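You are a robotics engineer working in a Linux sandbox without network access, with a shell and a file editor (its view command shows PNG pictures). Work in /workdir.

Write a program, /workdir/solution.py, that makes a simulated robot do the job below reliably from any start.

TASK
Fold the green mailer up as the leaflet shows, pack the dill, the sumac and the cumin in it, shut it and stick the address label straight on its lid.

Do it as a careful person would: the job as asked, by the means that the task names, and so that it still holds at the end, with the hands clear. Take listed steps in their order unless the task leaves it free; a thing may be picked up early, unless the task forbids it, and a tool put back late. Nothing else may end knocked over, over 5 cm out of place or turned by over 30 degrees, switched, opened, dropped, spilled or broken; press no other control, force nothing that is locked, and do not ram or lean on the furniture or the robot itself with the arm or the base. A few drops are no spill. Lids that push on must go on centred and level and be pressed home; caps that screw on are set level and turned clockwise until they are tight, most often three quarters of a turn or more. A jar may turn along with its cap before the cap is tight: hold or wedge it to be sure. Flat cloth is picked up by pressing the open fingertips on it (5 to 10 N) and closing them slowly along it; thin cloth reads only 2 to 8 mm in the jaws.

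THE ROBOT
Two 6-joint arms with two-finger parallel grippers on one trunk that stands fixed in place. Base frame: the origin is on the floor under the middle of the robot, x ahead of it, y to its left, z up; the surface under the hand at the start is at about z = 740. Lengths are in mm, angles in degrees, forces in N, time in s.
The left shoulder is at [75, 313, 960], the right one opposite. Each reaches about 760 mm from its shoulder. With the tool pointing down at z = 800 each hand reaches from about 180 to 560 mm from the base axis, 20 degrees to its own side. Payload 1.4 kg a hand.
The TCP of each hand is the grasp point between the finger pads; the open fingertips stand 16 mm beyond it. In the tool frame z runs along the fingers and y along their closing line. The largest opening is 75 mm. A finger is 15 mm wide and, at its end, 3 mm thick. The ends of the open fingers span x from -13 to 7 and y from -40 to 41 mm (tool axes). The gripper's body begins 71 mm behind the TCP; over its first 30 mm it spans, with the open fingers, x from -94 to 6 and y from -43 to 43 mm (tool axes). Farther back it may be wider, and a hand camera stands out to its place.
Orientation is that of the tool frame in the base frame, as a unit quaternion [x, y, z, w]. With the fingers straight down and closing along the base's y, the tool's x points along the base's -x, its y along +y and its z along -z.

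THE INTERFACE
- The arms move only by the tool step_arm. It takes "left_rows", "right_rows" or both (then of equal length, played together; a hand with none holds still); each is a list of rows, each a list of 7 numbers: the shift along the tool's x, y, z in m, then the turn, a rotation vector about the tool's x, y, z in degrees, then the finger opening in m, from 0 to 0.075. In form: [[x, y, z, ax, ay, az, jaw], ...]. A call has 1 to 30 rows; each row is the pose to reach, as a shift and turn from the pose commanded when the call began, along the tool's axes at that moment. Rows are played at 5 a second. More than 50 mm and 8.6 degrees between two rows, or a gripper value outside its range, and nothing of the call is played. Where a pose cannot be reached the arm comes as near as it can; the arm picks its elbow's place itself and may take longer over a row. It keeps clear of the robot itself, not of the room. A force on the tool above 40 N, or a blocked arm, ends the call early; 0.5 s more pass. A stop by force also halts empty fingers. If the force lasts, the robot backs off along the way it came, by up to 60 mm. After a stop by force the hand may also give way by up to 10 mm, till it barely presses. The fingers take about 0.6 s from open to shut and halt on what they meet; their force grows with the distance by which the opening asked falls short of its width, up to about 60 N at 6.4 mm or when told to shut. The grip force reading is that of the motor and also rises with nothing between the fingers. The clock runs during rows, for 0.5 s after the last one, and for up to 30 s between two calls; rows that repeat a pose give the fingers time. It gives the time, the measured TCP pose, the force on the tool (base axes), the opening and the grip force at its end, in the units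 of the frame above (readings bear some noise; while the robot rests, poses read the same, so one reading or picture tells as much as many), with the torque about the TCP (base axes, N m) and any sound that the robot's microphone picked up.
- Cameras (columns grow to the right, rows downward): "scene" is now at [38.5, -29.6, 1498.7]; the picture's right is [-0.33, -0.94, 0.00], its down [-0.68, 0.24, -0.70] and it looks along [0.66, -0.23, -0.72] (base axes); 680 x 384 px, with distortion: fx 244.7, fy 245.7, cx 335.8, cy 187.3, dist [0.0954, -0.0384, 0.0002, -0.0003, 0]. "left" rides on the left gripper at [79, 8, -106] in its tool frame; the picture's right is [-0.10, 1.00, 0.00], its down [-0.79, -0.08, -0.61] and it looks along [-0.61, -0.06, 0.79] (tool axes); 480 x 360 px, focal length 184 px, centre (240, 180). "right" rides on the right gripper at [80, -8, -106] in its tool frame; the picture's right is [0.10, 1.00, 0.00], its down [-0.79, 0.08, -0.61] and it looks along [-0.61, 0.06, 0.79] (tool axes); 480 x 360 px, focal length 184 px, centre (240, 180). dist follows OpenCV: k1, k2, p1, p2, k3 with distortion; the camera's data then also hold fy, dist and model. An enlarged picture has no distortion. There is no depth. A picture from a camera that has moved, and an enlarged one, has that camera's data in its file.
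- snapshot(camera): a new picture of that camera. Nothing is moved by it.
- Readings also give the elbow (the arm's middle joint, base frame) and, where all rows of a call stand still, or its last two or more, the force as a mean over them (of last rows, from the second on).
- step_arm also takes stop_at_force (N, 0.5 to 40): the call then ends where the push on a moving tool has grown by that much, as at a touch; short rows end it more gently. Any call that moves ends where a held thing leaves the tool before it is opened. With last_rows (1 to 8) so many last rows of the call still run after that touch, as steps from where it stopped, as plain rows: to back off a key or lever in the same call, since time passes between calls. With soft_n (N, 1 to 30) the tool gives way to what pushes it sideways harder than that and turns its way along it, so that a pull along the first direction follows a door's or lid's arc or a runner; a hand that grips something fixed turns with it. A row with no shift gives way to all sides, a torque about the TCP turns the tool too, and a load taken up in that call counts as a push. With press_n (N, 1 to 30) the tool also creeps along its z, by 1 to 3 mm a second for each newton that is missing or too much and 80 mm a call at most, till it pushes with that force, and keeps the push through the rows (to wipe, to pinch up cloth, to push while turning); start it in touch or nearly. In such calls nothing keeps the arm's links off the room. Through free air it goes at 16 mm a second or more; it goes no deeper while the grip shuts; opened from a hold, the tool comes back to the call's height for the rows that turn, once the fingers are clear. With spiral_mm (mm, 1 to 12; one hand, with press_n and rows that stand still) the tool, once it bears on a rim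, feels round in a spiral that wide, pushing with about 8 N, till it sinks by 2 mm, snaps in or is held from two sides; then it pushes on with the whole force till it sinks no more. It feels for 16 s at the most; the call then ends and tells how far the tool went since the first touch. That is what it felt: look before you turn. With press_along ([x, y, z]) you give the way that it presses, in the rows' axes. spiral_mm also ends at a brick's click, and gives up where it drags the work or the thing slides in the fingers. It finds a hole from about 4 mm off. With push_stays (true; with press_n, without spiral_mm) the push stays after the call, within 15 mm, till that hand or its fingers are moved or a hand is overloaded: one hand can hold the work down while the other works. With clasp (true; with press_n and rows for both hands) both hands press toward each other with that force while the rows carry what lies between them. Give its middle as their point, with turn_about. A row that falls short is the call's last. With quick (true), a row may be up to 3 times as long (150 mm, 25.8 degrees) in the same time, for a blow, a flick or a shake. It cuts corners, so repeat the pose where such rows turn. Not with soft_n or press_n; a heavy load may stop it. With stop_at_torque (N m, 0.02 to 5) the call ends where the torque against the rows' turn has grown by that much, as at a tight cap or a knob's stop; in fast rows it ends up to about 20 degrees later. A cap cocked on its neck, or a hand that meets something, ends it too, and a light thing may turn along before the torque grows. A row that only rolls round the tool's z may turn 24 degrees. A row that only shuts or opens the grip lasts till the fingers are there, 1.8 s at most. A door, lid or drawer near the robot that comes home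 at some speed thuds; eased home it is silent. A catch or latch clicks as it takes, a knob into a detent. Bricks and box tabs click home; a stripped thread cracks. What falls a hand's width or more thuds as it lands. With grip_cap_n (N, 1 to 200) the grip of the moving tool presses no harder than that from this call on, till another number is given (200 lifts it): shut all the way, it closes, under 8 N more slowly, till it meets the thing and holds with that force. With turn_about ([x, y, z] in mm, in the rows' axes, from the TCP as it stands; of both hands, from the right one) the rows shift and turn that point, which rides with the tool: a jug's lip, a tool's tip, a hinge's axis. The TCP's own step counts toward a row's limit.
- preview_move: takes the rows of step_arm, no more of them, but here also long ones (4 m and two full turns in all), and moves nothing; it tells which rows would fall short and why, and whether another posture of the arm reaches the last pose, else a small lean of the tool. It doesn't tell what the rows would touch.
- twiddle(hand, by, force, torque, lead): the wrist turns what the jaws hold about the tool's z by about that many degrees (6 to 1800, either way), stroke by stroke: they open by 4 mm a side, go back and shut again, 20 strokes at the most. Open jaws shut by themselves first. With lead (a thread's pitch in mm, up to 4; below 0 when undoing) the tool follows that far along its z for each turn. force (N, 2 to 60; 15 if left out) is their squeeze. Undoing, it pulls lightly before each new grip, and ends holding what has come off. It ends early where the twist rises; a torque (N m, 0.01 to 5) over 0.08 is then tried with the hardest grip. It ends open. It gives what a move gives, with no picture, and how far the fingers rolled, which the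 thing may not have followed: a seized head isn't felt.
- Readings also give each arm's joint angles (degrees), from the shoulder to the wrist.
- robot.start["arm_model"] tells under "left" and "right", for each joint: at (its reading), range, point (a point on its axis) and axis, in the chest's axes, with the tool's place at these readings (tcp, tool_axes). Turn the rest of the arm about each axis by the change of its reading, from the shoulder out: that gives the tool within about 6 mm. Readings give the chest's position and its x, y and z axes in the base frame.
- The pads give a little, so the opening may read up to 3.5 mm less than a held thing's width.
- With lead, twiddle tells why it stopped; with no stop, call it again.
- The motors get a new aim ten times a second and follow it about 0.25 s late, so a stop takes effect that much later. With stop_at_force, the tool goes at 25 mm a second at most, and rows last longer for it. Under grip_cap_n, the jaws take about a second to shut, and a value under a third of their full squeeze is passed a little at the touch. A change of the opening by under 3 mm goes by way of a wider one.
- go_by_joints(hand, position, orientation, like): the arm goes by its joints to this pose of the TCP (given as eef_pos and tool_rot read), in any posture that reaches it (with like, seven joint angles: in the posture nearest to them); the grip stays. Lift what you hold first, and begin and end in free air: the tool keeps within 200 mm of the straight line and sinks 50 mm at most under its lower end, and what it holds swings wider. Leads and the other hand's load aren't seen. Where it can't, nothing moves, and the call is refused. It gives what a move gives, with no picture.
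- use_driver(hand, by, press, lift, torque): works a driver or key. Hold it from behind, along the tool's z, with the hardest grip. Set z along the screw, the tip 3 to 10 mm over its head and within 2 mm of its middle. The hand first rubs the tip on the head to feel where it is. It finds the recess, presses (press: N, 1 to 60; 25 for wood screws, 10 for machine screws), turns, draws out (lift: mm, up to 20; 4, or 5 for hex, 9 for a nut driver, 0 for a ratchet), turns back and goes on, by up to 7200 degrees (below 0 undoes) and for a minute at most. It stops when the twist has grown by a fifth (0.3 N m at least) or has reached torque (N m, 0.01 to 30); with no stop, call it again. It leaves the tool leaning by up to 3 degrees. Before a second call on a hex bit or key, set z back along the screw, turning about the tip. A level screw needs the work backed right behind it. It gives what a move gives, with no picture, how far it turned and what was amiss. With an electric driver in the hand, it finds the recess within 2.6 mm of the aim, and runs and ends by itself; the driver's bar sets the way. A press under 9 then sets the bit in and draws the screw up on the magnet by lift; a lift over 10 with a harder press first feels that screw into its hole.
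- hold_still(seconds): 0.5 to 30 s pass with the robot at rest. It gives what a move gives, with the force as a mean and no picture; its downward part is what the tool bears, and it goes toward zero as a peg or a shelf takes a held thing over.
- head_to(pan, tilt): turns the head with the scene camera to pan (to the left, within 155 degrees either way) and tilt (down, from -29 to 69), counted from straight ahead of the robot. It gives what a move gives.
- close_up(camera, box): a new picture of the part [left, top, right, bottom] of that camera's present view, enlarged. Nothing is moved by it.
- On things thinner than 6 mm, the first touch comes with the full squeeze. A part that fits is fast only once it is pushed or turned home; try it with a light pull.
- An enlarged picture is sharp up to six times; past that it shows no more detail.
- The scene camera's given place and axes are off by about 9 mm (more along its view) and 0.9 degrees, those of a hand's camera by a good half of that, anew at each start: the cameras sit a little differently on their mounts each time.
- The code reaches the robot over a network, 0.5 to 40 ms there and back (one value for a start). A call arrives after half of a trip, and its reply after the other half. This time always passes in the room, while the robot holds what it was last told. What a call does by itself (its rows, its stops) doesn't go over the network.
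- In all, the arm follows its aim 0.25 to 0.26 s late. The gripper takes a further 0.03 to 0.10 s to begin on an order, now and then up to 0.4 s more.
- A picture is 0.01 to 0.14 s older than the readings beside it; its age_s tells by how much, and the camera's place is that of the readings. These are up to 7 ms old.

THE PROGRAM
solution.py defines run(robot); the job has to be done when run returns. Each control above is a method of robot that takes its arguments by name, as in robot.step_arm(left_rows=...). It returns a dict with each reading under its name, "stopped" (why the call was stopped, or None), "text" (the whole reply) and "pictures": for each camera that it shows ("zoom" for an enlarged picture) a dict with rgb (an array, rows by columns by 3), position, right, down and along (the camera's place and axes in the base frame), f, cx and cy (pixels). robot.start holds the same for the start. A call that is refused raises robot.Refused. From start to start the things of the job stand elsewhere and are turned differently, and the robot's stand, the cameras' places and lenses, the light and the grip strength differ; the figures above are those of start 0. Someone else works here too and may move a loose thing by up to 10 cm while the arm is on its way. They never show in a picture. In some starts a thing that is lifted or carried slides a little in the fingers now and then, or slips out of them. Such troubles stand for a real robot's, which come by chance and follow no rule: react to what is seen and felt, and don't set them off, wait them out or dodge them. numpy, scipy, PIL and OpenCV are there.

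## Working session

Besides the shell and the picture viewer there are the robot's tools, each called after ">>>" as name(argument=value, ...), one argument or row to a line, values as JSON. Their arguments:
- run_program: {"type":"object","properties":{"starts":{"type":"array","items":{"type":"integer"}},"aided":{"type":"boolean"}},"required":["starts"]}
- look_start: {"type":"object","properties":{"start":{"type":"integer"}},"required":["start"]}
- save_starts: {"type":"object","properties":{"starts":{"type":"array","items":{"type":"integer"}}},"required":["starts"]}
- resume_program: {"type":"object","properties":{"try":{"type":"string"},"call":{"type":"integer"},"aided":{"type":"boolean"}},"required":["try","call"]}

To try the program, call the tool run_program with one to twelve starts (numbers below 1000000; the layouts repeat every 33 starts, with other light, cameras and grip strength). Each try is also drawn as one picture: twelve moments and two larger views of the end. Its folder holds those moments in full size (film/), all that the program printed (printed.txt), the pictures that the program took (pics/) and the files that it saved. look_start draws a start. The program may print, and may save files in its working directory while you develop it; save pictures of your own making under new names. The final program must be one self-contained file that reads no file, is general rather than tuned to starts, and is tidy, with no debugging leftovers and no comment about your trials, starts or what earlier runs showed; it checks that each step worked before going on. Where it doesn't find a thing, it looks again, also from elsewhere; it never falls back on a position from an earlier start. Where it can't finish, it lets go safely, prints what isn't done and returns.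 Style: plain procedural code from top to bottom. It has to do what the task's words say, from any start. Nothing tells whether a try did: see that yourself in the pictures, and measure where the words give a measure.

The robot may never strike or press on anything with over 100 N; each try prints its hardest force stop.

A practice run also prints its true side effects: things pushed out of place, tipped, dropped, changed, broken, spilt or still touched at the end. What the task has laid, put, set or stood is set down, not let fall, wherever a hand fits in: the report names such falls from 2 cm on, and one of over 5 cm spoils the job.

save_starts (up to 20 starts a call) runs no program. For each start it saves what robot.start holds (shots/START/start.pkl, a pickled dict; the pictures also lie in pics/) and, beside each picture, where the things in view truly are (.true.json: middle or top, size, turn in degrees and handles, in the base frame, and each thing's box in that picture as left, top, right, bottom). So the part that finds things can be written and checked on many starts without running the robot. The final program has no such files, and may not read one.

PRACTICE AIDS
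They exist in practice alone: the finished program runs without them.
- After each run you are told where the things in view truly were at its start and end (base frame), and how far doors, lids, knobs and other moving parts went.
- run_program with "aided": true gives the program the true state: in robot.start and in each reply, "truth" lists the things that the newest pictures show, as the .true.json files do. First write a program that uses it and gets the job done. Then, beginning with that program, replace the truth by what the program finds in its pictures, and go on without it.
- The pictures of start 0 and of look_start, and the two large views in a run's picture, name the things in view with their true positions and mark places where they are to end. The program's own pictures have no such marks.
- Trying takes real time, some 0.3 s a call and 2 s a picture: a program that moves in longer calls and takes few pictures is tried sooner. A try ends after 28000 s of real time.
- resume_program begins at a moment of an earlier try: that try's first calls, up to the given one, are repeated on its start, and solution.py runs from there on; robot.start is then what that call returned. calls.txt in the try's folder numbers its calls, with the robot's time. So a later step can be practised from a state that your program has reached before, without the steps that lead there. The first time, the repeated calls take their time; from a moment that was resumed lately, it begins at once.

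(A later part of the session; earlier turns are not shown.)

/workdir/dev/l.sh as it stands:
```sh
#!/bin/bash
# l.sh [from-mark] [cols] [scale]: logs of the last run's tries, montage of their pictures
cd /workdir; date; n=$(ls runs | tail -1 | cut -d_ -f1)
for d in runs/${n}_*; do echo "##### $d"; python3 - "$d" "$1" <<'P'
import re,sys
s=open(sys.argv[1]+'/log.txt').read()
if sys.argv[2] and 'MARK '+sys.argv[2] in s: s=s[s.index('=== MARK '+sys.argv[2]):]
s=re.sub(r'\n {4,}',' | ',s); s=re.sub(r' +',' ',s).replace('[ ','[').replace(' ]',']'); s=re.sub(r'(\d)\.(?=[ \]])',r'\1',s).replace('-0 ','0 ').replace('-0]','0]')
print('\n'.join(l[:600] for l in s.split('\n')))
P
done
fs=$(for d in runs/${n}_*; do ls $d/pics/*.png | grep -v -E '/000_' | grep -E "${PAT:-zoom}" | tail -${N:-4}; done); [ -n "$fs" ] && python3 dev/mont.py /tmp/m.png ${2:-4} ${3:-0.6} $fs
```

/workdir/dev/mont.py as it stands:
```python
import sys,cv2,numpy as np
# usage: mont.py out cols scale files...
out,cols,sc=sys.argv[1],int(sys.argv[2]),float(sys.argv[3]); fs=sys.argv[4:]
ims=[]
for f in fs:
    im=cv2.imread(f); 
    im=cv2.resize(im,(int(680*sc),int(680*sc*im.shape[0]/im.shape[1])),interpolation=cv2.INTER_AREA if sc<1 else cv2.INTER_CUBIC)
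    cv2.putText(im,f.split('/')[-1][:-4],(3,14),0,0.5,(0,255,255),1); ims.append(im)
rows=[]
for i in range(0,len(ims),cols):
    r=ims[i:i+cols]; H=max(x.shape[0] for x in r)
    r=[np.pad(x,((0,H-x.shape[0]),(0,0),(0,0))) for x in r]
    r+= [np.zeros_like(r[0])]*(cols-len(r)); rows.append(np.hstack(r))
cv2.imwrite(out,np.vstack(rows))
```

```bash
cd /workdir && N=10 dev/l.sh square_blank 5 0.46 | cut -c1-330
```

```text
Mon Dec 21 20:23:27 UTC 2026
##### runs/033_start27
=== MARK square_blank call 60 t 84.7 cpu 8
#62 t91 tipped R tip [23.3 -87.1 -4.2] err [-1.7 2.1 1] rot [1 0 0] F [0 -1 4] op 0.0 g45 | box [337.2 35.9 -90.4] z26 tilt22 off [0 -5 0] fw=-1.7
#66 t98 pinned L tip [-66.2 198.5 19.4] err [0.2 1.5 -3.2] rot [1 1 0] F [0 7 -3] op 0.0 g45
#66 t98 pinned R tip [10.1 6.4 3.7] err [-0.6 0.9 -1.8] rot [0 0 0] F [8 -2 27] op 0.0 g44 | box [342.1 31.9 -93.4] z0 tilt0 off [0 0 0] bw=8.5 fw=1.2 lid=5.7
#68 t107 peak L tip [-54.2 83.3 146.1] err [-2.2 6.5 -5.9] rot [2 1 0] F [-3 5 -2] op 0.0 g45
#68 t107 peak R tip [9.4 9.3 3.8] err [-1.4 3.7 -1.7] rot [1 0 0] F [7 -1 23] op 0.0 g44 | box [346.1 32.8 -96.4] z0 tilt0 off [-1.2 3.9 -3] bw=76.9 fw=1.1 lid=8.2
#71 t113 raised L tip [-158.5 175.9 58.5] err [-0.1 -3.2 1.8] rot [-1 0 0] F [2 -6 1] op 0.0 g44
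#71 t113 raised R tip [37.6 -6.9 64.3] err [1 0.1 -1.2] rot [0 0 0] F [-2 2 -1] op 0.0 g44 | box [346.1 32.8 -96.4] z0 tilt0 off [0 0 0] bw=39.1 fw=1.1 lid=1
=== MARK raise_lid call 71 t 113.2 cpu 8
dragged [-17.9 -1.1 -4.4]
dragged [-5.9 -1.1 -1.4]
dragged [-2.9 -0.2 -0.4]
#77 t126 off L tip [-125.9 1.5 63.4] err [-0.9 -0.5 -0.5] rot [0 0 0] F [0 -1 -2] op 0.0 g45
#77 t126 off R tip [127.1 12.1 63.3] err [1.7 -0.5 -0.7] rot [0 0 0] F [0 1 -3] op 0.0 g45 | box [369.1 32.7 -90.4] z1 tilt0 off [0 0 0] bw=39.1? fw=1.1? lid=1?
=== MARK move_back call 77 t 126.4 cpu 8
#79 t131 pressed L tip [-25.1 128.7 4.1] err [-0.1 0.7 -1.1] rot [0 0 0] F [-1 -4 10] op 0.0 g44 | box [380.1 32.6 -90.4] z30 tilt38 off [0 11 0] bw=37.4 fw=1.1?
#83 t136 gripped L tip [-24.9 128.7 4] err [0.1 0.7 -1.1] rot [0 0 0] F [-2 -3 10] op 0.0 g44
#83 t136 gripped R tip [36.9 -40.5 75.2] err [-3.1 3.8 0] rot [1 0 0] F [2 -2 3] op 2.2 g58 | box [379.1 32.6 -90.4] z29 tilt37 off [0 10 0] bw=36.3 fw=17.5
#86 t142 down R tip [38.2 -47.5 24.3] err [-1.8 3.2 -0.7] rot [1 0 0] F [2 -2 2] op 2.2 g58 | box [374.1 31.6 -90.4] z1 tilt1 off [1 5 0] bw=38.3 fw=77.3
#88 t147 over R tip [39.4 -36.4 22.9] err [-0.6 1.9 -1] rot [0 0 0] F [1 -2 7] op 2.2 g59 | box [372.1 31.7 -90.4] z0 tilt0 off [1 3 0] bw=38.1 fw=109.2
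#91 t151 let R tip [41.5 -62.2 66.9] err [-1.5 0.1 -1] rot [0 0 0] F [0 0 -2] op 60.3 g0 | box [367.1 31.7 -90.4] z0 tilt0 off [0 0 0] bw=36.9 fw=60.9
=== MARK raise_front call 91 t 150.6 cpu 9
#93 t156 pinned L tip [-35.6 14.3 1.1] err [-0.6 -1.7 -3.9] rot [0 0 0] F [-3 -2 20] op 0.0 g44
#93 t156 pinned R tip [28.7 -88.8 22.6] err [-1.3 0.6 1] rot [1 1 0] F [0 0 2] op 0.0 g41 | box [367.1 31.7 -90.4] z0 tilt0 off [0 0 0] bw=36.9 fw=60.9
#95 t164 creased L tip [-35.1 15.3 1.4] err [-0.1 -0.7 -3.6] rot [0 0 0] F [-2 -1 20] op 0.0 g44
#95 t164 creased R tip [33.4 -29.7 21] err [3.4 -14 -3.9] rot [-4 -1 0] F [2 -8 7] op 0.0 g41 | box [368.1 30.7 -90.4] z0 tilt0 off [1 1 0] bw=36.8 fw=134.4
#98 t170 let L tip [-186.4 -7.7 114.9] err [-0.4 -2.7 0] rot [-1 0 0] F [0 -1 -2] op 0.0 g45
#98 t170 let R tip [151.4 -51.1 125.9] err [2.4 -2.4 -0.9] rot [-1 0 0] F [-4 2 -1] op 0.0 g41 | box [368.1 30.7 -90.4] z1 tilt0 off [0 0 0] bw=36.8? fw=77.5?
=== MARK crease_front call 98 t 169.6 cpu 9
#101 t178 held L tip [-51.2 191.2 51.2] err [0.8 -1.4 -1.6] rot [0 0 0] F [0 7 -2] op 0.0 g44
#101 t178 held R tip [182.1 15.8 1.2] err [0.1 0.8 -1.6] rot [0 0 0] F [-1 2 23] op 33.9 g0 | box [368.1 30.7 -90.4] z1 tilt0 off [0 0 0] bw=36.8 fw=77.5?
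#103 t188 peak L tip [-50.6 -87.8 75.2] err [1.4 0.6 0.2] rot [0 0 0] F [-1 0 2] op 0.0 g44
#103 t188 peak R tip [182.1 15.7 1.1] err [0.1 0.7 -1.7] rot [0 0 0] F [-1 2 25] op 33.9 g0 | box [368.1 30.7 -90.4] z0 tilt0 off [0 0 0] rbe=-5.1 bw=36.8? fw=77.4 lid=21.5 tuck=1.5
#106 t195 let L tip [-150.5 84.6 150.6] err [-0.5 -2.7 1] rot [-1 0 0] F [1 -4 1] op 0.0 g45
#106 t195 let R tip [187.8 -43.1 110.2] err [2.8 -3.1 0.2] rot [0 -1 0] F [-2 3 -1] op 33.9 g0 | box [368.1 30.7 -90.4] z1 tilt0 off [0 0 0] rbe=-1.1 lbe=-1.1 bw=36.8? fw=77.4? lid=9.2 tuck=1.5
=== MARK crease_back call 107 t 194.6 cpu 9
#110 t202 hold L tip [-53.7 -49.9 24.4] err [1.2 2.7 -1.6] rot [1 0 0] F [0 1 14] op 2.3 g58 | box [375.1 31.6 -89.4] z1 tilt0 off [0 0 0] rbe=-1.1? lbe=-1.1 bw=76.1 fw=87.1 lid=9.2? tuck=1.5?
#113 t206 behind R tip [119.8 76.7 7] err [0.3 0.5 -0.9] rot [1 0 0] F [-2 5 -2] op 0.0 g44 | box [375.1 31.6 -89.4] z1 tilt0 off [0 0 0] rbe=-1.1 lbe=-1.1 bw=76.1? fw=87.1 lid=9.2? tuck=1.5?
#114 t210 half R tip [105.6 19.3 21.5] err [3.6 -2.5 0.1] rot [-1 0 -1] F [3 3 -2] op 0.0 g44 | box [377.1 33.6 -87.4] z7 tilt8 off [-2 2 2] rbe=65.2 low=1.6 lbe=-1.1 bw=76.1? fw=95.1 lid=9.2? rwg=49.2 tuck=1.5?
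#117 t216 peak L tip [-90.4 -61.7 23.1] err [-35.4 -9.2 -2.9] rot [-1 9 2] F [-13 -4 30] op 2.3 g58
#117 t216 peak R tip [96.7 48.3 29.7] err [26.2 22.5 9.3] rot [5 -3 -7] F [27 6 14] op 0.0 g44 | box [362.4 68.7 -87.4] z0 tilt0 off [-37.2 -12.4 2] rbe=64.2 low=1.3 lbe=-1.1? bw=76.1? fw=88.9 lid=28.4 rwg=26 tuck=1.5?
#120 t221 let R tip [210 44.6 102.2] err [0.4 0.5 1.3] rot [0 0 0] F [-1 0 -2] op 0.0 g44 | box [358.4 65.7 -90.4] z1 tilt0 off [0 0 0] rbe=35? low=1.3 lbe=-1 bw=79.4 fw=89.8 lid=13.4 rwg=23.3 tuck=1.5?
#122 t225 behind R tip [119.1 -71.3 15] err [-0.7 0.9 0.2] rot [0 0 0] F [-2 0 -1] op 0.0 g45 | box [359.3 64.7 -89.4] z1 tilt0 off [1 1 1] rbe=35? low=1.3 lbe=-1 bw=79.4 fw=89.7 lid=13.4? rwg=23.3? tuck=1.5?
#123 t227 half R tip [106.3 -19.6 13.2] err [4.3 -1.9 -1.8] rot [0 -1 0] F [5 -3 2] op 0.0 g44 | box [362.4 65.7 -88.4] z1 tilt0 off [0 4 2] rfe=72.8 rbe=35 low=1.2 lbe=-1? bw=79.4? fw=89.4 lid=13.4? rwg=23.3 tuck=1.5?
#126 t232 peak L tip [-52.1 -45.8 23.2] err [-32.1 -9.3 -2.8] rot [-1 8 2] F [-7 -3 30] op 2.3 g58
#126 t232 peak R tip [74 -24.7 13] err [2.9 -3.6 -2] rot [-1 -1 0] F [3 -1 3] op 0.0 g44 | box [362.4 65.7 -88.4] z1 tilt0 off [0 4 2] rfe=156.5 rbe=35 low=1.2 lbe=-1? bw=79.4? fw=89.3 lid=13.4? rwg=23.3 tuck=1.5?
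#129 t235 let R tip [176.6 -28.4 94.4] err [1.5 2.2 -0.6] rot [0 0 -1] F [0 0 -2] op 0.0 g44 | box [362.3 64.7 -88.4] z1 tilt0 off [0 0 0] rfe=89.7? rbe=35? low=1.2 lbe=-1 bw=79.1 fw=89.3 lid=13.4? rwg=23.3 tuck=1.5?
=== MARK right_ears call 131 t 238.7 cpu 10
#134 t244 hold R tip [55.4 -48.9 24.2] err [-1.1 2.7 -1.8] rot [1 0 0] F [-1 0 16] op 2.3 g58 | box [378.3 57.6 -87.4] z1 tilt0 off [0 0 0] rfe=89.2 rbe=35 lbe=-1? bw=75.3 fw=87 lid=13.1? rwg=23.2 tuck=1.5?
#135 t248 behind L tip [-119.6 76.1 7.2] err [-0.1 -0.2 -0.3] rot [0 0 0] F [0 0 2] op 0.0 g45 | box [378.3 57.6 -87.4] z1 tilt0 off [0 0 0] rfe=89.2 rbe=35 lbe=-1 bw=75.3? fw=87 lid=13.1? rwg=23.2? tuck=1.5?
#136 t252 half L tip [-104.1 25 21.7] err [-2.1 2.9 -0.1] rot [0 1 1] F [-3 3 -2] op 0.0 g44 | box [381.3 53.6 -89.4] z5 tilt6 off [4.2 2.8 -2] row=1.2 rfe=89.2 rbe=35 low=0.7 lbe=58.6 bw=75.3? fw=93 lwg=44.4 lid=13.1? rwg=23.2? tuck=1.5?
#139 t258 peak L tip [-92.3 51.2 30.3] err [-21.8 25.1 9.6] rot [5 3 6] F [-25 5 16] op 0.0 g45
#139 t258 peak R tip [93.8 -58.9 23.3] err [37.3 -7.3 -2.7] rot [-1 -9 -3] F [15 -5 30] op 2.4 g58 | box [372 15.7 -90.4] z0 tilt0 off [41.6 -8.2 -3] row=0.7 rfe=89.2 rbe=34.9 lwt=0.7 lbe=57 bw=75.3? fw=88.3 lwg=19.5 lid=13.1? rwg=23.1 tuck=1.5?
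#142 t262 let L tip [-213.4 44.4 101.9] err [-0.6 3.3 0.8] rot [1 0 1] F [1 0 -2] op 0.0 g44 | box [367 19.7 -86.4] z1 tilt0 off [0 0 0] row=0.8 rfe=89.2 rbe=34.9 lwt=0.7? lbe=30.1? bw=79.6 fw=89.2 lwg=19.9 lid=14.7 rwg=23.1 tuck=1.5?
#145 t267 behind L tip [-119.7 -72.9 14.4] err [0.1 -0.6 -0.2] rot [1 0 0] F [0 1 2] op 0.0 g44 | box [368.1 20.7 -87.4] z1 tilt0 off [-0.9 1.1 -1] row=0.8 rfe=89.2 rbe=34.9 lwt=0.7 lbe=30.1? bw=79.6 fw=89.1 lwg=19.9? lid=14.7? rwg=23.1? tuck=1.5?
#146 t269 half L tip [-105.5 -23 12.3] err [-3.5 -5 -3] rot [-1 1 0] F [-2 -2 1] op 0.0 g44 | box [370.1 20.7 -88.4] z1 tilt0 off [-0.8 3.1 -2] row=0.8 rfe=89.2 rbe=34.9 lwt=0.7 lfe=75.4 lbe=30.1 bw=79.6? fw=88.9 lwg=19.9 lid=14.7? rwg=23.1? tuck=1.5?
#149 t274 peak L tip [-74.2 -27 13.1] err [-3.1 -5.7 -2.2] rot [-1 1 0] F [-3 -1 2] op 0.0 g45
#149 t274 peak R tip [51.4 -46.5 23.4] err [33 -7.6 -2.6] rot [-1 -8 -2] F [7 -3 28] op 2.4 g58 | box [370.1 20.7 -88.4] z1 tilt0 off [-0.8 3.1 -2] row=0.8 rfe=89.2 rbe=34.9 lwt=0.7 lfe=157 lbe=30.1 bw=79.6? fw=88.8 lwg=19.9 lid=14.7? rwg=23.1? tuck=1.5?
#152 t277 let L tip [-175.7 -27.9 96.6] err [-0.4 1.9 1.4] rot [1 0 0] F [1 0 -2] op 0.0 g45 | box [370.1 20.7 -88.4] z1 tilt0 off [0 0 0] row=0.8 rfe=89.2 rbe=34.9 lwt=0.7 lfe=91.4? lbe=30.1? bw=79.3 fw=88.7 lwg=19.9 lid=14.7? rwg=23.1 tuck=1.5?
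=== MARK left_ears call 154 t 280.8 cpu 10

##### runs/033_start9
=== MARK square_blank call 58 t 82.2 cpu 7
#63 t91 tipped R tip [25.9 -43.3 -3.8] err [0.9 0.3 1.3] rot [1 0 0] F [1 0 2] op 0.0 g40 | box [374.6 -42.5 -90.8] z3 tilt13 off [0 -1 0] 
#67 t98 pinned L tip [-73 203.4 21.6] err [-0.1 1.9 -1] rot [1 0 0] F [0 -6 2] op 0.2 g40
#67 t98 pinned R tip [10.8 31.3 3.8] err [1.8 -2 -1.8] rot [0 0 0] F [3 -3 22] op 0.0 g39 | box [368.6 -45.5 -95.8] z0 tilt0 off [0 0 0] bw=8.2 lid=5.5
UNREACH left [-52 194.6 49.3] [17 94.5 4 55.3 39.3 26] 6.5
 #68 TEXT the right forearm leant on something, up to 9 N
 #69 TEXT the right forearm leant on something, up to 11 N
#69 t105 peak L tip [-60.3 112.2 135.1] err [-8.3 12.7 -10.7] rot [4 4 1] F [-5 -3 -6] op 0.2 g39
#69 t105 peak R tip [13 34.5 3.8] err [4 1.2 -1.8] rot [1 -1 -1] F [4 -5 16] op 0.0 g40 | box [372.6 -46.5 -99.8] z0 tilt0 off [0.6 4.1 -4] bw=56.3 lid=22.9 tuck=-2.9
UNREACH left [-52 146.2 118.1] [17.6 83.9 9.8 71.6 36.6 21.4] 2.0
 #71 TEXT the right forearm leant on something, up to 10 N
#72 t112 raised L tip [-162.9 187 38.8] err [-1 0.4 -3.2] rot [0 0 0] F [-1 7 -1] op 0.2 g39
#72 t112 raised R tip [36.5 11.8 65.4] err [4.2 -4.2 -0.1] rot [0 0 0] F [-2 2 -2] op 0.0 g39 | box [369.6 -47.5 -98.8] z1 tilt0 off [0 0 0] bw=19.6 lid=6.4 tuck=-2.9?
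=== MARK raise_lid call 72 t 111.7 cpu 8
dragged [-15.4 -3.4 -3.8]
dragged [-1.5 -0.4 -0.8]
#77 t123 off L tip [-124.7 1.8 63.4] err [-1.7 -0.3 -0.6] rot [0 0 0] F [0 -1 -2] op 0.2 g39
#77 t123 off R tip [126.2 9.2 65.2] err [2 -0.5 1.1] rot [0 0 0] F [0 0 -2] op 0.0 g40 | box [406.6 -40.4 -90.8] z1 tilt0 off [0 0 0] bw=19.6? rwt=0.7 lid=6.4? tuck=-2.9?
=== MARK move_back call 77 t 122.8 cpu 9
#79 t127 pressed L tip [-26.5 130.1 3.7] err [-1.5 2.1 -1.5] rot [0 0 0] F [1 0 10] op 0.2 g39 | box [412.6 -40.4 -90.8] z28 tilt28 off [-0.1 6 0] bw=21.3 rwt=0.7? lid=6.3
#83 t136 gripped L tip [-26.1 130.2 3.5] err [-1.1 2.2 -1.6] rot [0 0 0] F [0 -1 9] op 0.2 g40
#83 t136 gripped R tip [36.2 -60.5 43.3] err [-3.8 3.3 2.7] rot [1 0 0] F [2 -3 2] op 7.6 g10 | box [409.6 -40.4 -90.8] z15 tilt17 off [-0.1 3 0] fw=25.4 bw=17 rwt=0.7
#86 t141 down R tip [38.6 -45 25.9] err [-1.4 5.6 0.9] rot [2 0 0] F [1 -1 2] op 7.3 g9 | box [421.6 -43.3 -91.8] z3 tilt3 off [2.7 15.1 -1] fw=63.8 bw=23.2 rwt=0.7
#88 t146 over R tip [42.4 -36.6 21] err [2.4 1.7 -3] rot [0 0 1] F [0 1 3] op 2.1 g47 | box [408.6 -45.4 -89.8] z1 tilt1 off [5 2.1 1] fw=108.5 bw=23.3 rwt=0.7
#91 t150 let R tip [39.5 -59.3 68.7] err [-0.4 1 0.8] rot [0 0 0] F [1 1 -2] op 59.8 g0 | box [402.6 -44.4 -90.8] z2 tilt2 off [0 0 0] fw=60.9 bw=23.4 rwt=0.7
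=== MARK raise_front call 91 t 150.0 cpu 9
#93 t156 pinned L tip [-33.9 15 1.3] err [1.1 -1 -3.6] rot [0 -1 0] F [-4 -2 20] op 0.2 g39
#93 t156 pinned R tip [27 -87.9 23.7] err [-3 1.5 2.1] rot [0 1 0] F [0 0 1] op 0.1 g39 | box [402.6 -45.4 -90.8] z0 tilt0 off [1 0 0] fw=60.8 bw=23.4 rwt=0.7? lid=5.7
#95 t163 creased L tip [-33.6 15.3 1.3] err [1.4 -0.7 -3.7] rot [0 -1 0] F [-5 -1 20] op 0.2 g39
#95 t163 creased R tip [33.6 -34.1 21.2] err [3.6 -18.4 -3.7] rot [-5 0 0] F [0 -7 6] op 0.1 g40 | box [403.6 -45.4 -90.8] z0 tilt0 off [1 1 0] fw=124.7 bw=23.4 rwt=0.7 lid=5.7?
#98 t169 let L tip [-187.1 -12.5 114.8] err [-1.2 -2.5 -0.2] rot [0 0 0] F [0 3 -1] op 0.2 g39
#98 t169 let R tip [149.9 -55.7 127.4] err [0.8 -1.9 0.6] rot [0 0 -1] F [-1 0 -2] op 0.1 g39 | box [408.6 -45.4 -90.8] z19 tilt24 off [0 0 0] fw=72 bw=23.3? rwt=0.7 lid=5.7?
=== MARK crease_front call 98 t 168.7 cpu 9
#101 t177 held L tip [-49.8 202.2 17.3] err [2.2 1.1 2.4] rot [1 -1 0] F [-1 -1 1] op 0.2 g39
#101 t177 held R tip [183.4 17.3 0.7] err [1.4 2.3 -2.1] rot [0 0 0] F [-1 3 22] op 34.0 g0 | box [404.6 -45.4 -89.8] z1 tilt0 off [0.1 -4 1] fw=72? bw=23.3? lid=5.7
UNREACH left [-52 127.6 130.7] [15.8 93.6 4 82.2 38 26.3] 99.3
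 #102 TEXT stopped in row 15 (left hand): the force on the tool passed its limit at 40 N (the readings are from after the stop); the commanded pose is now the measured one
 #102 STOPPED stopped in row 15 (left hand): the force on the tool passed its limit at 40 N (the readings are from after the stop); the commanded pose is now the measured one
#103 t186 peak L tip [-74.7 44.4 18.1] err [-0.2 -0.1 0.1] rot [0 1 0] F [-1 3 7] op 0.3 g2
#103 t186 peak R tip [183.1 15.7 2.7] err [1.1 0.7 -0.1] rot [0 0 1] F [1 0 3] op 34.0 g0 | box [369.6 -53.5 -79.8] z17 tilt8 off [8.7 -38.9 11] fw=72? row=2.9 bw=31 riw=2.2 rwt=2.5 lwg=2.4 lid=9.4
 #106 TEXT heard: thud
#106 t193 let L tip [-127.2 -412.9 141.2] err [3 3.1 -8.3] rot [-2 -1 0] F [3 3 0] op 0.0 g0
#106 t193 let R tip [-163.9 -54 121.6] err [-1.2 5.1 11.6] rot [0 -1 1] F [-3 -1 0] op 34.0 g0 | box [194.1 -209 153.2] z-653 tilt159 off [0 0 0] fw=72? row=2.9? bw=25.7? riw=3.2? rwt=3.5? lwg=1.3? lid=8.2? tuck=0.9?
=== MARK crease_back call 107 t 193.2 cpu 10
UNREACH left [-105.1 -231.2 124.8] [40.7 27.7 99.8 32.5 88.3 116] 18.5
 #108 TEXT left hand out of reach, approached as far as the arm can: row 25 (row 25: the arm would meet the other arm; short by 12.0 mm and 3.0 degrees)
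UNREACH left [-65.9 -81.2 91.3] [60.8 65.8 32.4 86 96.1 116] 19.7
 #109 TEXT left hand out of reach, approached as far as the arm can: row 1 (row 1: the arm would meet the other arm; short by 12.0 mm and 4.0 degrees)
UNREACH left [-66 -81.2 91.4] [60.9 65.6 32.9 86 96.2 116] 20.8
 #110 TEXT left hand out of reach, approached as far as the arm can: row 1 (row 1: the arm would meet the other arm; short by 12.0 mm and 4.0 degrees)
#110 t203 hold L tip [-66.3 -83.9 94.8] err [0 0 0] rot [0 0 0] F [4 -3 -1] op 44.0 g0 | box [194.1 -209 153.2] z-653 tilt159 off [0 0 0] fw=72? row=2.9? bw=25.7? riw=3.2? rwt=3.5? lwg=1.3? lid=8.2? tuck=0.9?
UNREACH right [50.3 24.7 80.3] [64.3 -68.4 170.5 65.6 113.7 116] 54.3
 #111 TEXT right hand out of reach, approached as far as the arm can: row 1 (row 1: the arm would meet the other arm; short by 15.0 mm and 7.0 degrees)
#111 t204 behind R tip [-161.6 -53 122] err [0 0 0] rot [0 0 0] F [-4 -1 0] op 32.8 g0 | box [194.1 -209 153.2] z-653 tilt159 off [0 0 0] fw=72? row=2.9? bw=25.7? riw=3.2? rwt=3.5? lwg=1.3? lid=8.2? tuck=0.9?
UNREACH right [0.5 12.7 53.1] [18.1 -44.9 173 28.5 94.2 83] 14.4
 #112 TEXT right hand out of reach, approached as far as the arm can: row 1 (row 1: the arm would meet the other arm; short by 7.0 mm and 4.0 degrees)
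#112 t206 half R tip [-161.3 -53 122] err [0 0 0] rot [0 0 0] F [-3 -1 -1] op 0.0 g40 | box [194.1 -209 153.2] z-653 tilt159 off [0 0 0] fw=72? row=2.9? bw=25.7? riw=3.2? rwt=3.5? lwg=1.3? lid=8.2? tuck=0.9?
UNREACH right [58.9 31.7 47.2] [74.9 1.2 153.6 51.5 118.5 116] 13.2
 #114 TEXT right hand out of reach, approached as far as the arm can: row 1 (row 1: the arm would meet the other arm; short by 6.0 mm and 4.0 degrees)
#115 t211 peak L tip [-66.3 -83.9 94.6] err [0 0 -0.2] rot [0 0 0] F [2 -2 0] op 44.0 g0
#115 t211 peak R tip [-161.3 -53.3 122.3] err [0 -0.2 0.3] rot [0 0 0] F [-3 -1 0] op 0.0 g39 | box [194.1 -209 153.2] z-653 tilt159 off [0 0 0] fw=72? row=2.9? bw=25.7? riw=3.2? rwt=3.5? lwg=1.3? lid=8.2? tuck=0.9?
UNREACH right [80.7 45.8 34] [81.9 11.7 150.7 52.1 114.6 116] 7.5
 #117 TEXT right hand out of reach, approached as far as the arm can: row 1 (row 1: the arm would meet the other arm; short by 15.0 mm and 4.0 degrees)
 #118 TEXT right hand out of reach, approached as far as the arm can: row 1 (row 1: the arm would meet the other arm; short by 17.0 mm and 0.0 degrees)
#118 t212 let R tip [-161.3 -53.3 122.3] err [0 0 0] rot [0 0 0] F [-2 -2 -1] op 0.0 g39 | box [194.1 -209 153.2] z-653 tilt159 off [0 0 0] fw=72? row=2.9? bw=25.7? riw=3.2? rwt=3.5? lwg=1.3? lid=8.2? tuck=0.9?
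 #119 TEXT right hand out of reach, approached as far as the arm can: row 1 (row 1: the arm would meet the other arm; short by 37.0 mm and 6.0 degrees)
#119 t213 behind R tip [-161.2 -53.2 122.3] err [0 0 0] rot [0 0 0] F [-4 0 -1] op 0.0 g40 | box [194.1 -209 153.2] z-653 tilt159 off [0 0 0] fw=72? row=2.9? bw=25.7? riw=3.2? rwt=3.5? lwg=1.3? lid=8.2? tuck=0.9?
UNREACH right [110.2 -28 21.6] [85.3 20.2 138.5 49.5 116.1 116] 10.0
 #120 TEXT right hand out of reach, approached as far as the arm can: row 1 (row 1: the arm would meet the other arm; short by 7.0 mm and 3.0 degrees)
#120 t214 half R tip [-161.2 -53.2 122.4] err [0 0 0] rot [0 0 0] F [-2 -1 0] op 0.0 g39 | box [194.1 -209 153.2] z-653 tilt159 off [0 0 0] fw=72? row=2.9? bw=25.7? riw=3.2? rwt=3.5? lwg=1.3? lid=8.2? tuck=0.9?
UNREACH right [94.2 -21.2 23.8] [86.7 14.6 145.9 44.1 121.1 116] 14.4
 #122 TEXT right hand out of reach, approached as far as the arm can: row 1 (row 1: the arm would meet the other arm; short by 7.0 mm and 3.0 degrees)
#123 t218 peak L tip [-66.3 -83.9 94.3] err [0 0 -0.5] rot [0 0 0] F [2 -2 1] op 44.0 g0
#123 t218 peak R tip [-161.2 -53.2 122.4] err [0.1 0 0] rot [0 0 0] F [-2 -1 -1] op 0.0 g40 | box [194.1 -209 153.2] z-653 tilt159 off [0 0 0] fw=72? row=2.9? bw=25.7? riw=3.2? rwt=3.5? lwg=1.3? lid=8.2? tuck=0.9?
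UNREACH right [82.4 -21.7 23.7] [86.5 10.5 151.4 38.2 124.7 116] 12.2
 #125 TEXT right hand out of reach, approached as far as the arm can: row 1 (row 1: the arm would meet the other arm; short by 17.0 mm and 5.0 degrees)
 #126 TEXT right hand out of reach, approached as far as the arm can: row 1 (row 1: the arm would meet the other arm; short by 16.0 mm and 0.0 degrees)
#126 t220 let R tip [-161.1 -53.3 122.4] err [0 0 0] rot [0 0 0] F [-2 -1 0] op 0.0 g39 | box [194.1 -209 153.2] z-653 tilt159 off [0 0 0] fw=72? row=2.9? bw=25.7? riw=3.2? rwt=3.5? lwg=1.3? lid=8.2? tuck=0.9?
UNREACH left [-66.3 -83.9 94.8] [60.4 63.2 36.8 82.9 96.4 116] 4.2
UNREACH left [-71.3 -83.9 111.5] [60.1 67.8 23.7 86 96.5 116] 26.7
 #128 TEXT left hand out of reach, approached as far as the arm can: row 1 (row 1: the arm would meet the other arm; short by 25.0 mm and 4.0 degrees)
=== MARK right_ears call 128 t 222.3 cpu 14
 #129 TEXT right hand out of reach, approached as far as the arm can: row 1 (row 1: the arm would meet the other arm; short by 37.0 mm and 7.0 degrees)
 #130 TEXT right hand out of reach, approached as far as the arm can: row 1 (row 1: the arm would meet the other arm; short by 12.0 mm and 3.0 degrees)
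 #131 TEXT right hand out of reach, approached as far as the arm can: row 1 (row 1: the arm would meet the other arm; short by 31.0 mm and 6.0 degrees)
#131 t226 hold R tip [-161.3 -53.4 122.6] err [0 0 0] rot [0 0 0] F [1 1 -1] op 41.7 g0 | box [194.1 -209 153.2] z-653 tilt159 off [0 0 0] fw=72? row=2.9? bw=25.7? riw=3.2? rwt=3.5? lwg=1.3? lid=8.2? tuck=0.9?
UNREACH left [-73.4 -72.2 94.8] [59.4 74.2 15.2 86 92.6 103.7] 26.8
 #132 TEXT left hand out of reach, approached as far as the arm can: row 1 (row 1: the arm would meet the other arm; short by 4.0 mm and 6.0 degrees)
#132 t228 behind L tip [-64.7 -84.5 93.6] err [0 0 0] rot [0 0 0] F [1 -1 -1] op 38.9 g0 | box [194.1 -209 153.2] z-653 tilt159 off [0 0 0] fw=72? row=2.9? bw=25.7? riw=3.2? rwt=3.5? lwg=1.3? lid=8.2? tuck=0.9?
UNREACH left [-70.3 -70 84.4] [59 75.3 15.7 86 90.7 97.6] 18.0
 #133 TEXT left hand out of reach, approached as far as the arm can: row 1 (row 1: the arm would meet the other arm; short by 8.0 mm and 6.0 degrees)
#133 t230 half L tip [-66.4 -83.9 95.5] err [0 0 0] rot [0 0 0] F [-3 2 2] op 0.1 g39 | box [194.1 -209 153.2] z-653 tilt159 off [0 0 0] fw=72? row=2.9? bw=25.7? riw=3.2? rwt=3.5? lwg=1.3? lid=8.2? tuck=0.9?
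UNREACH left [-67.7 -77.7 92.6] [61.1 73.6 15.7 86 96.4 116] 50.5
 #135 TEXT left hand out of reach, approached as far as the arm can: row 1 (row 1: the arm would meet the other arm; short by 37.0 mm and 6.0 degrees)
#136 t235 peak L tip [-66.5 -83.7 95.5] err [-0.2 0.2 0] rot [0 0 0] F [4 -2 -1] op 0.1 g39
#136 t235 peak R tip [-161.3 -53.8 122.5] err [0 -0.5 -0.1] rot [0 0 0] F [0 0 0] op 41.7 g0 | box [194.1 -209 153.2] z-653 tilt159 off [0 0 0] fw=72? row=2.9? bw=25.7? riw=3.2? rwt=3.5? lwg=1.3? lid=8.2? tuck=0.9?
UNREACH left [-66.4 -76.6 91.7] [61 72.3 19 86 95.6 116] 38.6
 #138 TEXT left hand out of reach, approached as far as the arm can: row 1 (row 1: the arm would meet the other arm; short by 31.0 mm and 4.0 degrees)
UNREACH left [-81.5 -83.7 100.5] [59.4 75.6 10.6 86 96.4 114.5] 20.3
 #139 TEXT left hand out of reach, approached as far as the arm can: row 1 (row 1: the arm would meet the other arm; short by 24.0 mm and 4.0 degrees)
#139 t237 let L tip [-66.6 -83.6 95.6] err [0 0 0] rot [0 0 0] F [3 -3 0] op 0.1 g39 | box [194.1 -209 153.2] z-653 tilt159 off [0 0 0] fw=72? row=2.9? bw=25.7? riw=3.2? rwt=3.5? lwg=1.3? lid=8.2? tuck=0.9?
UNREACH left [-72.7 -83 95] [59.9 73.3 15.9 86 95.5 116] 45.8
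 #140 TEXT left hand out of reach, approached as far as the arm can: row 1 (row 1: the arm would meet the other arm; short by 35.0 mm and 7.0 degrees)
#140 t238 behind L tip [-66.6 -83.6 95.6] err [0 0 0] rot [0 0 0] F [2 -2 -1] op 0.1 g40 | box [194.1 -209 153.2] z-653 tilt159 off [0 0 0] fw=72? row=2.9? bw=25.7? riw=3.2? rwt=3.5? lwg=1.3? lid=8.2? tuck=0.9?
UNREACH left [-69.9 -81.8 90.4] [60.2 70.4 23.3 86 95.4 116] 25.6
 #141 TEXT left hand out of reach, approached as far as the arm can: row 1 (row 1: the arm would meet the other arm; short by 19.0 mm and 3.0 degrees)
#141 t239 half L tip [-66.7 -83.7 95.6] err [0 0 0] rot [0 0 0] F [3 -2 0] op 0.1 g39 | box [194.1 -209 153.2] z-653 tilt159 off [0 0 0] fw=72? row=2.9? bw=25.7? riw=3.2? rwt=3.5? lwg=1.3? lid=8.2? tuck=0.9?
UNREACH left [-68.2 -80.2 91.6] [60.9 73.3 16.7 86 96.7 116] 45.5
 #143 TEXT left hand out of reach, approached as far as the arm can: row 1 (row 1: the arm would meet the other arm; short by 33.0 mm and 6.0 degrees)
#144 t244 peak L tip [-66.7 -83.6 95.7] err [0 0 0.1] rot [0 0 0] F [2 -1 0] op 0.1 g39
#144 t244 peak R tip [-161.4 -54 122.7] err [-0.1 -0.6 0.1] rot [0 0 0] F [-1 0 1] op 41.7 g0 | box [194.1 -209 153.2] z-653 tilt159 off [0 0 0] fw=72? row=2.9? bw=25.7? riw=3.2? rwt=3.5? lwg=1.3? lid=8.2? tuck=0.9?
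UNREACH left [-66.9 -80.4 91.5] [61.1 71.9 19.7 86 97 116] 38.4
 #146 TEXT left hand out of reach, approached as far as the arm can: row 1 (row 1: the arm would meet the other arm; short by 28.0 mm and 4.0 degrees)
UNREACH left [-81.7 -83.6 100.7] [59.4 75.6 10.6 86 96.4 114.6] 20.9
 #147 TEXT left hand out of reach, approached as far as the arm can: row 1 (row 1: the arm would meet the other arm; short by 24.0 mm and 4.0 degrees)
#147 t246 let L tip [-66.7 -83.6 95.7] err [0 0 0] rot [0 0 0] F [3 -1 -1] op 0.1 g39 | box [194.1 -209 153.2] z-653 tilt159 off [0 0 0] fw=72? row=2.9? bw=25.7? riw=3.2? rwt=3.5? lwg=1.3? lid=8.2? tuck=0.9?
 #149 TEXT right hand out of reach, approached as far as the arm can: row 1 (row 1: the arm would meet the other arm; short by 21.0 mm and 1.0 degrees)
=== MARK left_ears call 149 t 247.9 cpu 19
```

View /workdir/runs/033_start9/film.png

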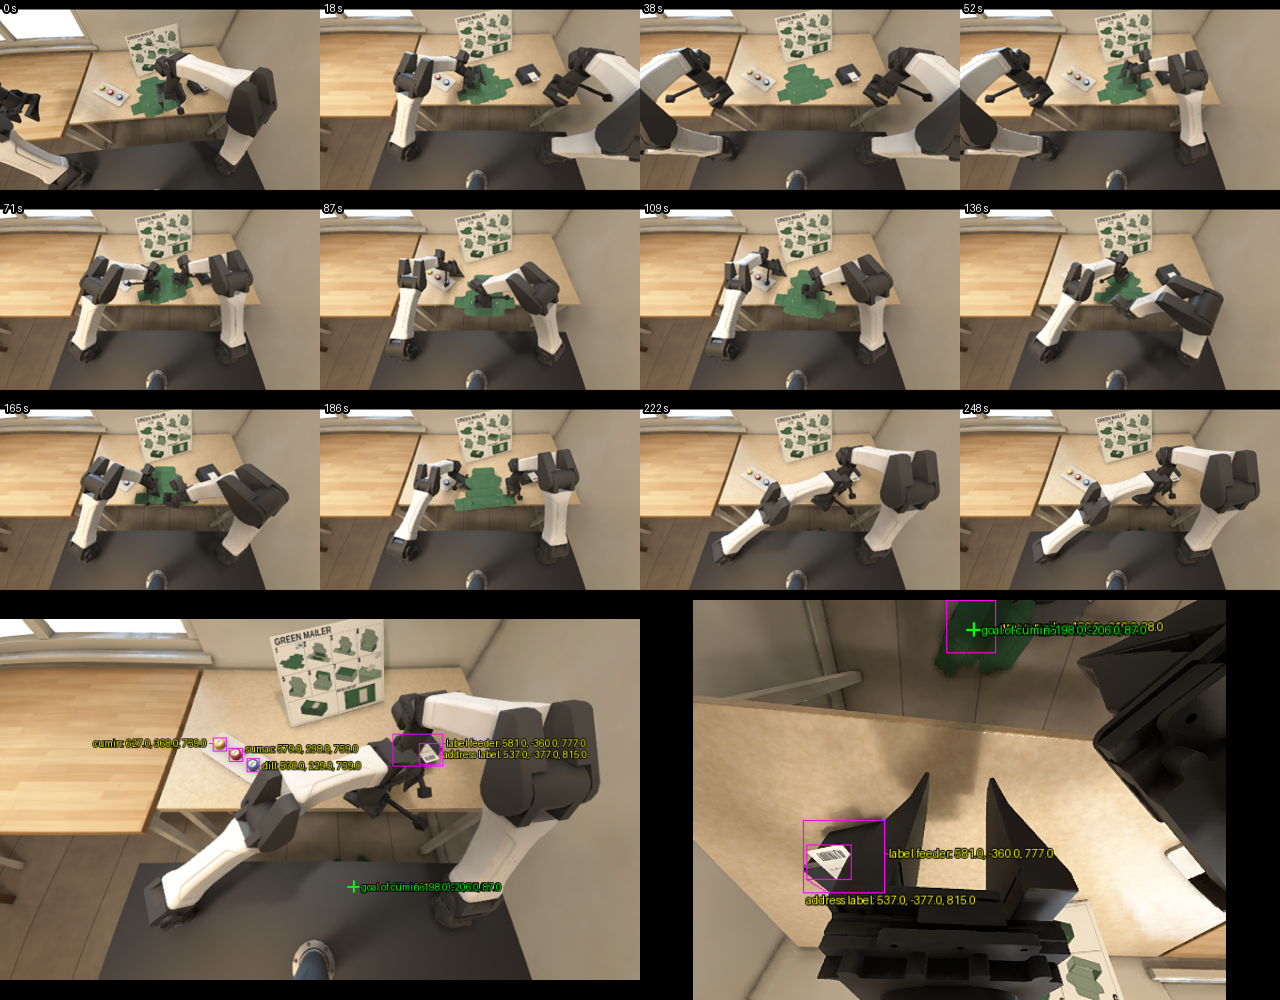

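```bash
cd /workdir && ls runs/033_start27/pics | grep zoom | grep png | tr '\n' ' '; python3 dev/mont.py /tmp/m.png 3 0.75 $(ls runs/033_start27/pics/*zoom.png | sed -n '6,11p'); grep -E "peak|let" runs/032_start27/log.txt | tail -8 | cut -c1-200; grep -A3 -E "peak" runs/032_start27/log.txt | tail -4 | cut -c1-200
```

```text
007_zoom.png 085_zoom.png 100_zoom.png 104_zoom.png 111_zoom.png 119_zoom.png 130_zoom.png 133_zoom.png 143_zoom.png 146_zoom.png 153_zoom.png 156_zoom.png 168_zoom.png 171_zoom.png 179_zoom.png 182_zoom.png #69 t108 peak L tip [-57.   76.2 145.8] err [-5.  19.7 -9. ] rot [6. 2. 1.] F [-4.  6. -2.] op 0.0 g44
#69 t108 peak R tip [9.7 8.6 3.9] err [ 0.1  2.9 -1.7] rot [ 2.  0. -0.] F [ 6. -2. 23.] op 0.0 g44
#92 t149 let R tip [ 39.9 -61.5  66.6] err [-0.   0.8 -1.3] rot [ 0.  0. -0.] F [ 0.  1. -2.] op 60.7 g0
#99 t165 let R tip [ 35.6 -33.   72.1] err [ 0.7 -3.7 -0.2] rot [-1. -0. -0.] F [-1.  0. -2.] op 74.8 g0
#104 t183 peak L tip [-51.6 -81.6  85.3] err [ 0.4  0.5 -0.2] rot [ 0. -0.  0.] F [-2.  0.  2.] op 0.0 g44
#104 t183 peak R tip [172.4  23.7   0.8] err [ 0.4  1.7 -2. ] rot [ 1. -0.  0.] F [-1.  3. 22.] op 52.0 g0
#107 t190 let L tip [-145.4   94.2  147.2] err [-1.1 -3.9  0.2] rot [-1. -0.  0.] F [ 2. -5. -0.] op 0.0 g44
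#107 t190 let R tip [179.   16.3 110.3] err [ 2.7 -2.6  0.3] rot [-1. -1. -0.] F [-2.  4. -1.] op 52.0 g0
#104 t183 peak R tip [172.4  23.7   0.8] err [ 0.4  1.7 -2. ] rot [ 1. -0.  0.] F [-1.  3. 22.] op 52.0 g0
      box [363.1  27.7 -90.4] z1 tilt0 off [-0. -1.  0.] rbe=-5.1 bw=37.6? fw=45.9 lid=15.4 rwg=-18.6 tuck=1.3
#107 t190 let L tip [-145.4   94.2  147.2] err [-1.1 -3.9  0.2] rot [-1. -0.  0.] F [ 2. -5. -0.] op 0.0 g44
#107 t190 let R tip [179.   16.3 110.3] err [ 2.7 -2.6  0.3] rot [-1. -1. -0.] F [-2.  4. -1.] op 52.0 g0
```

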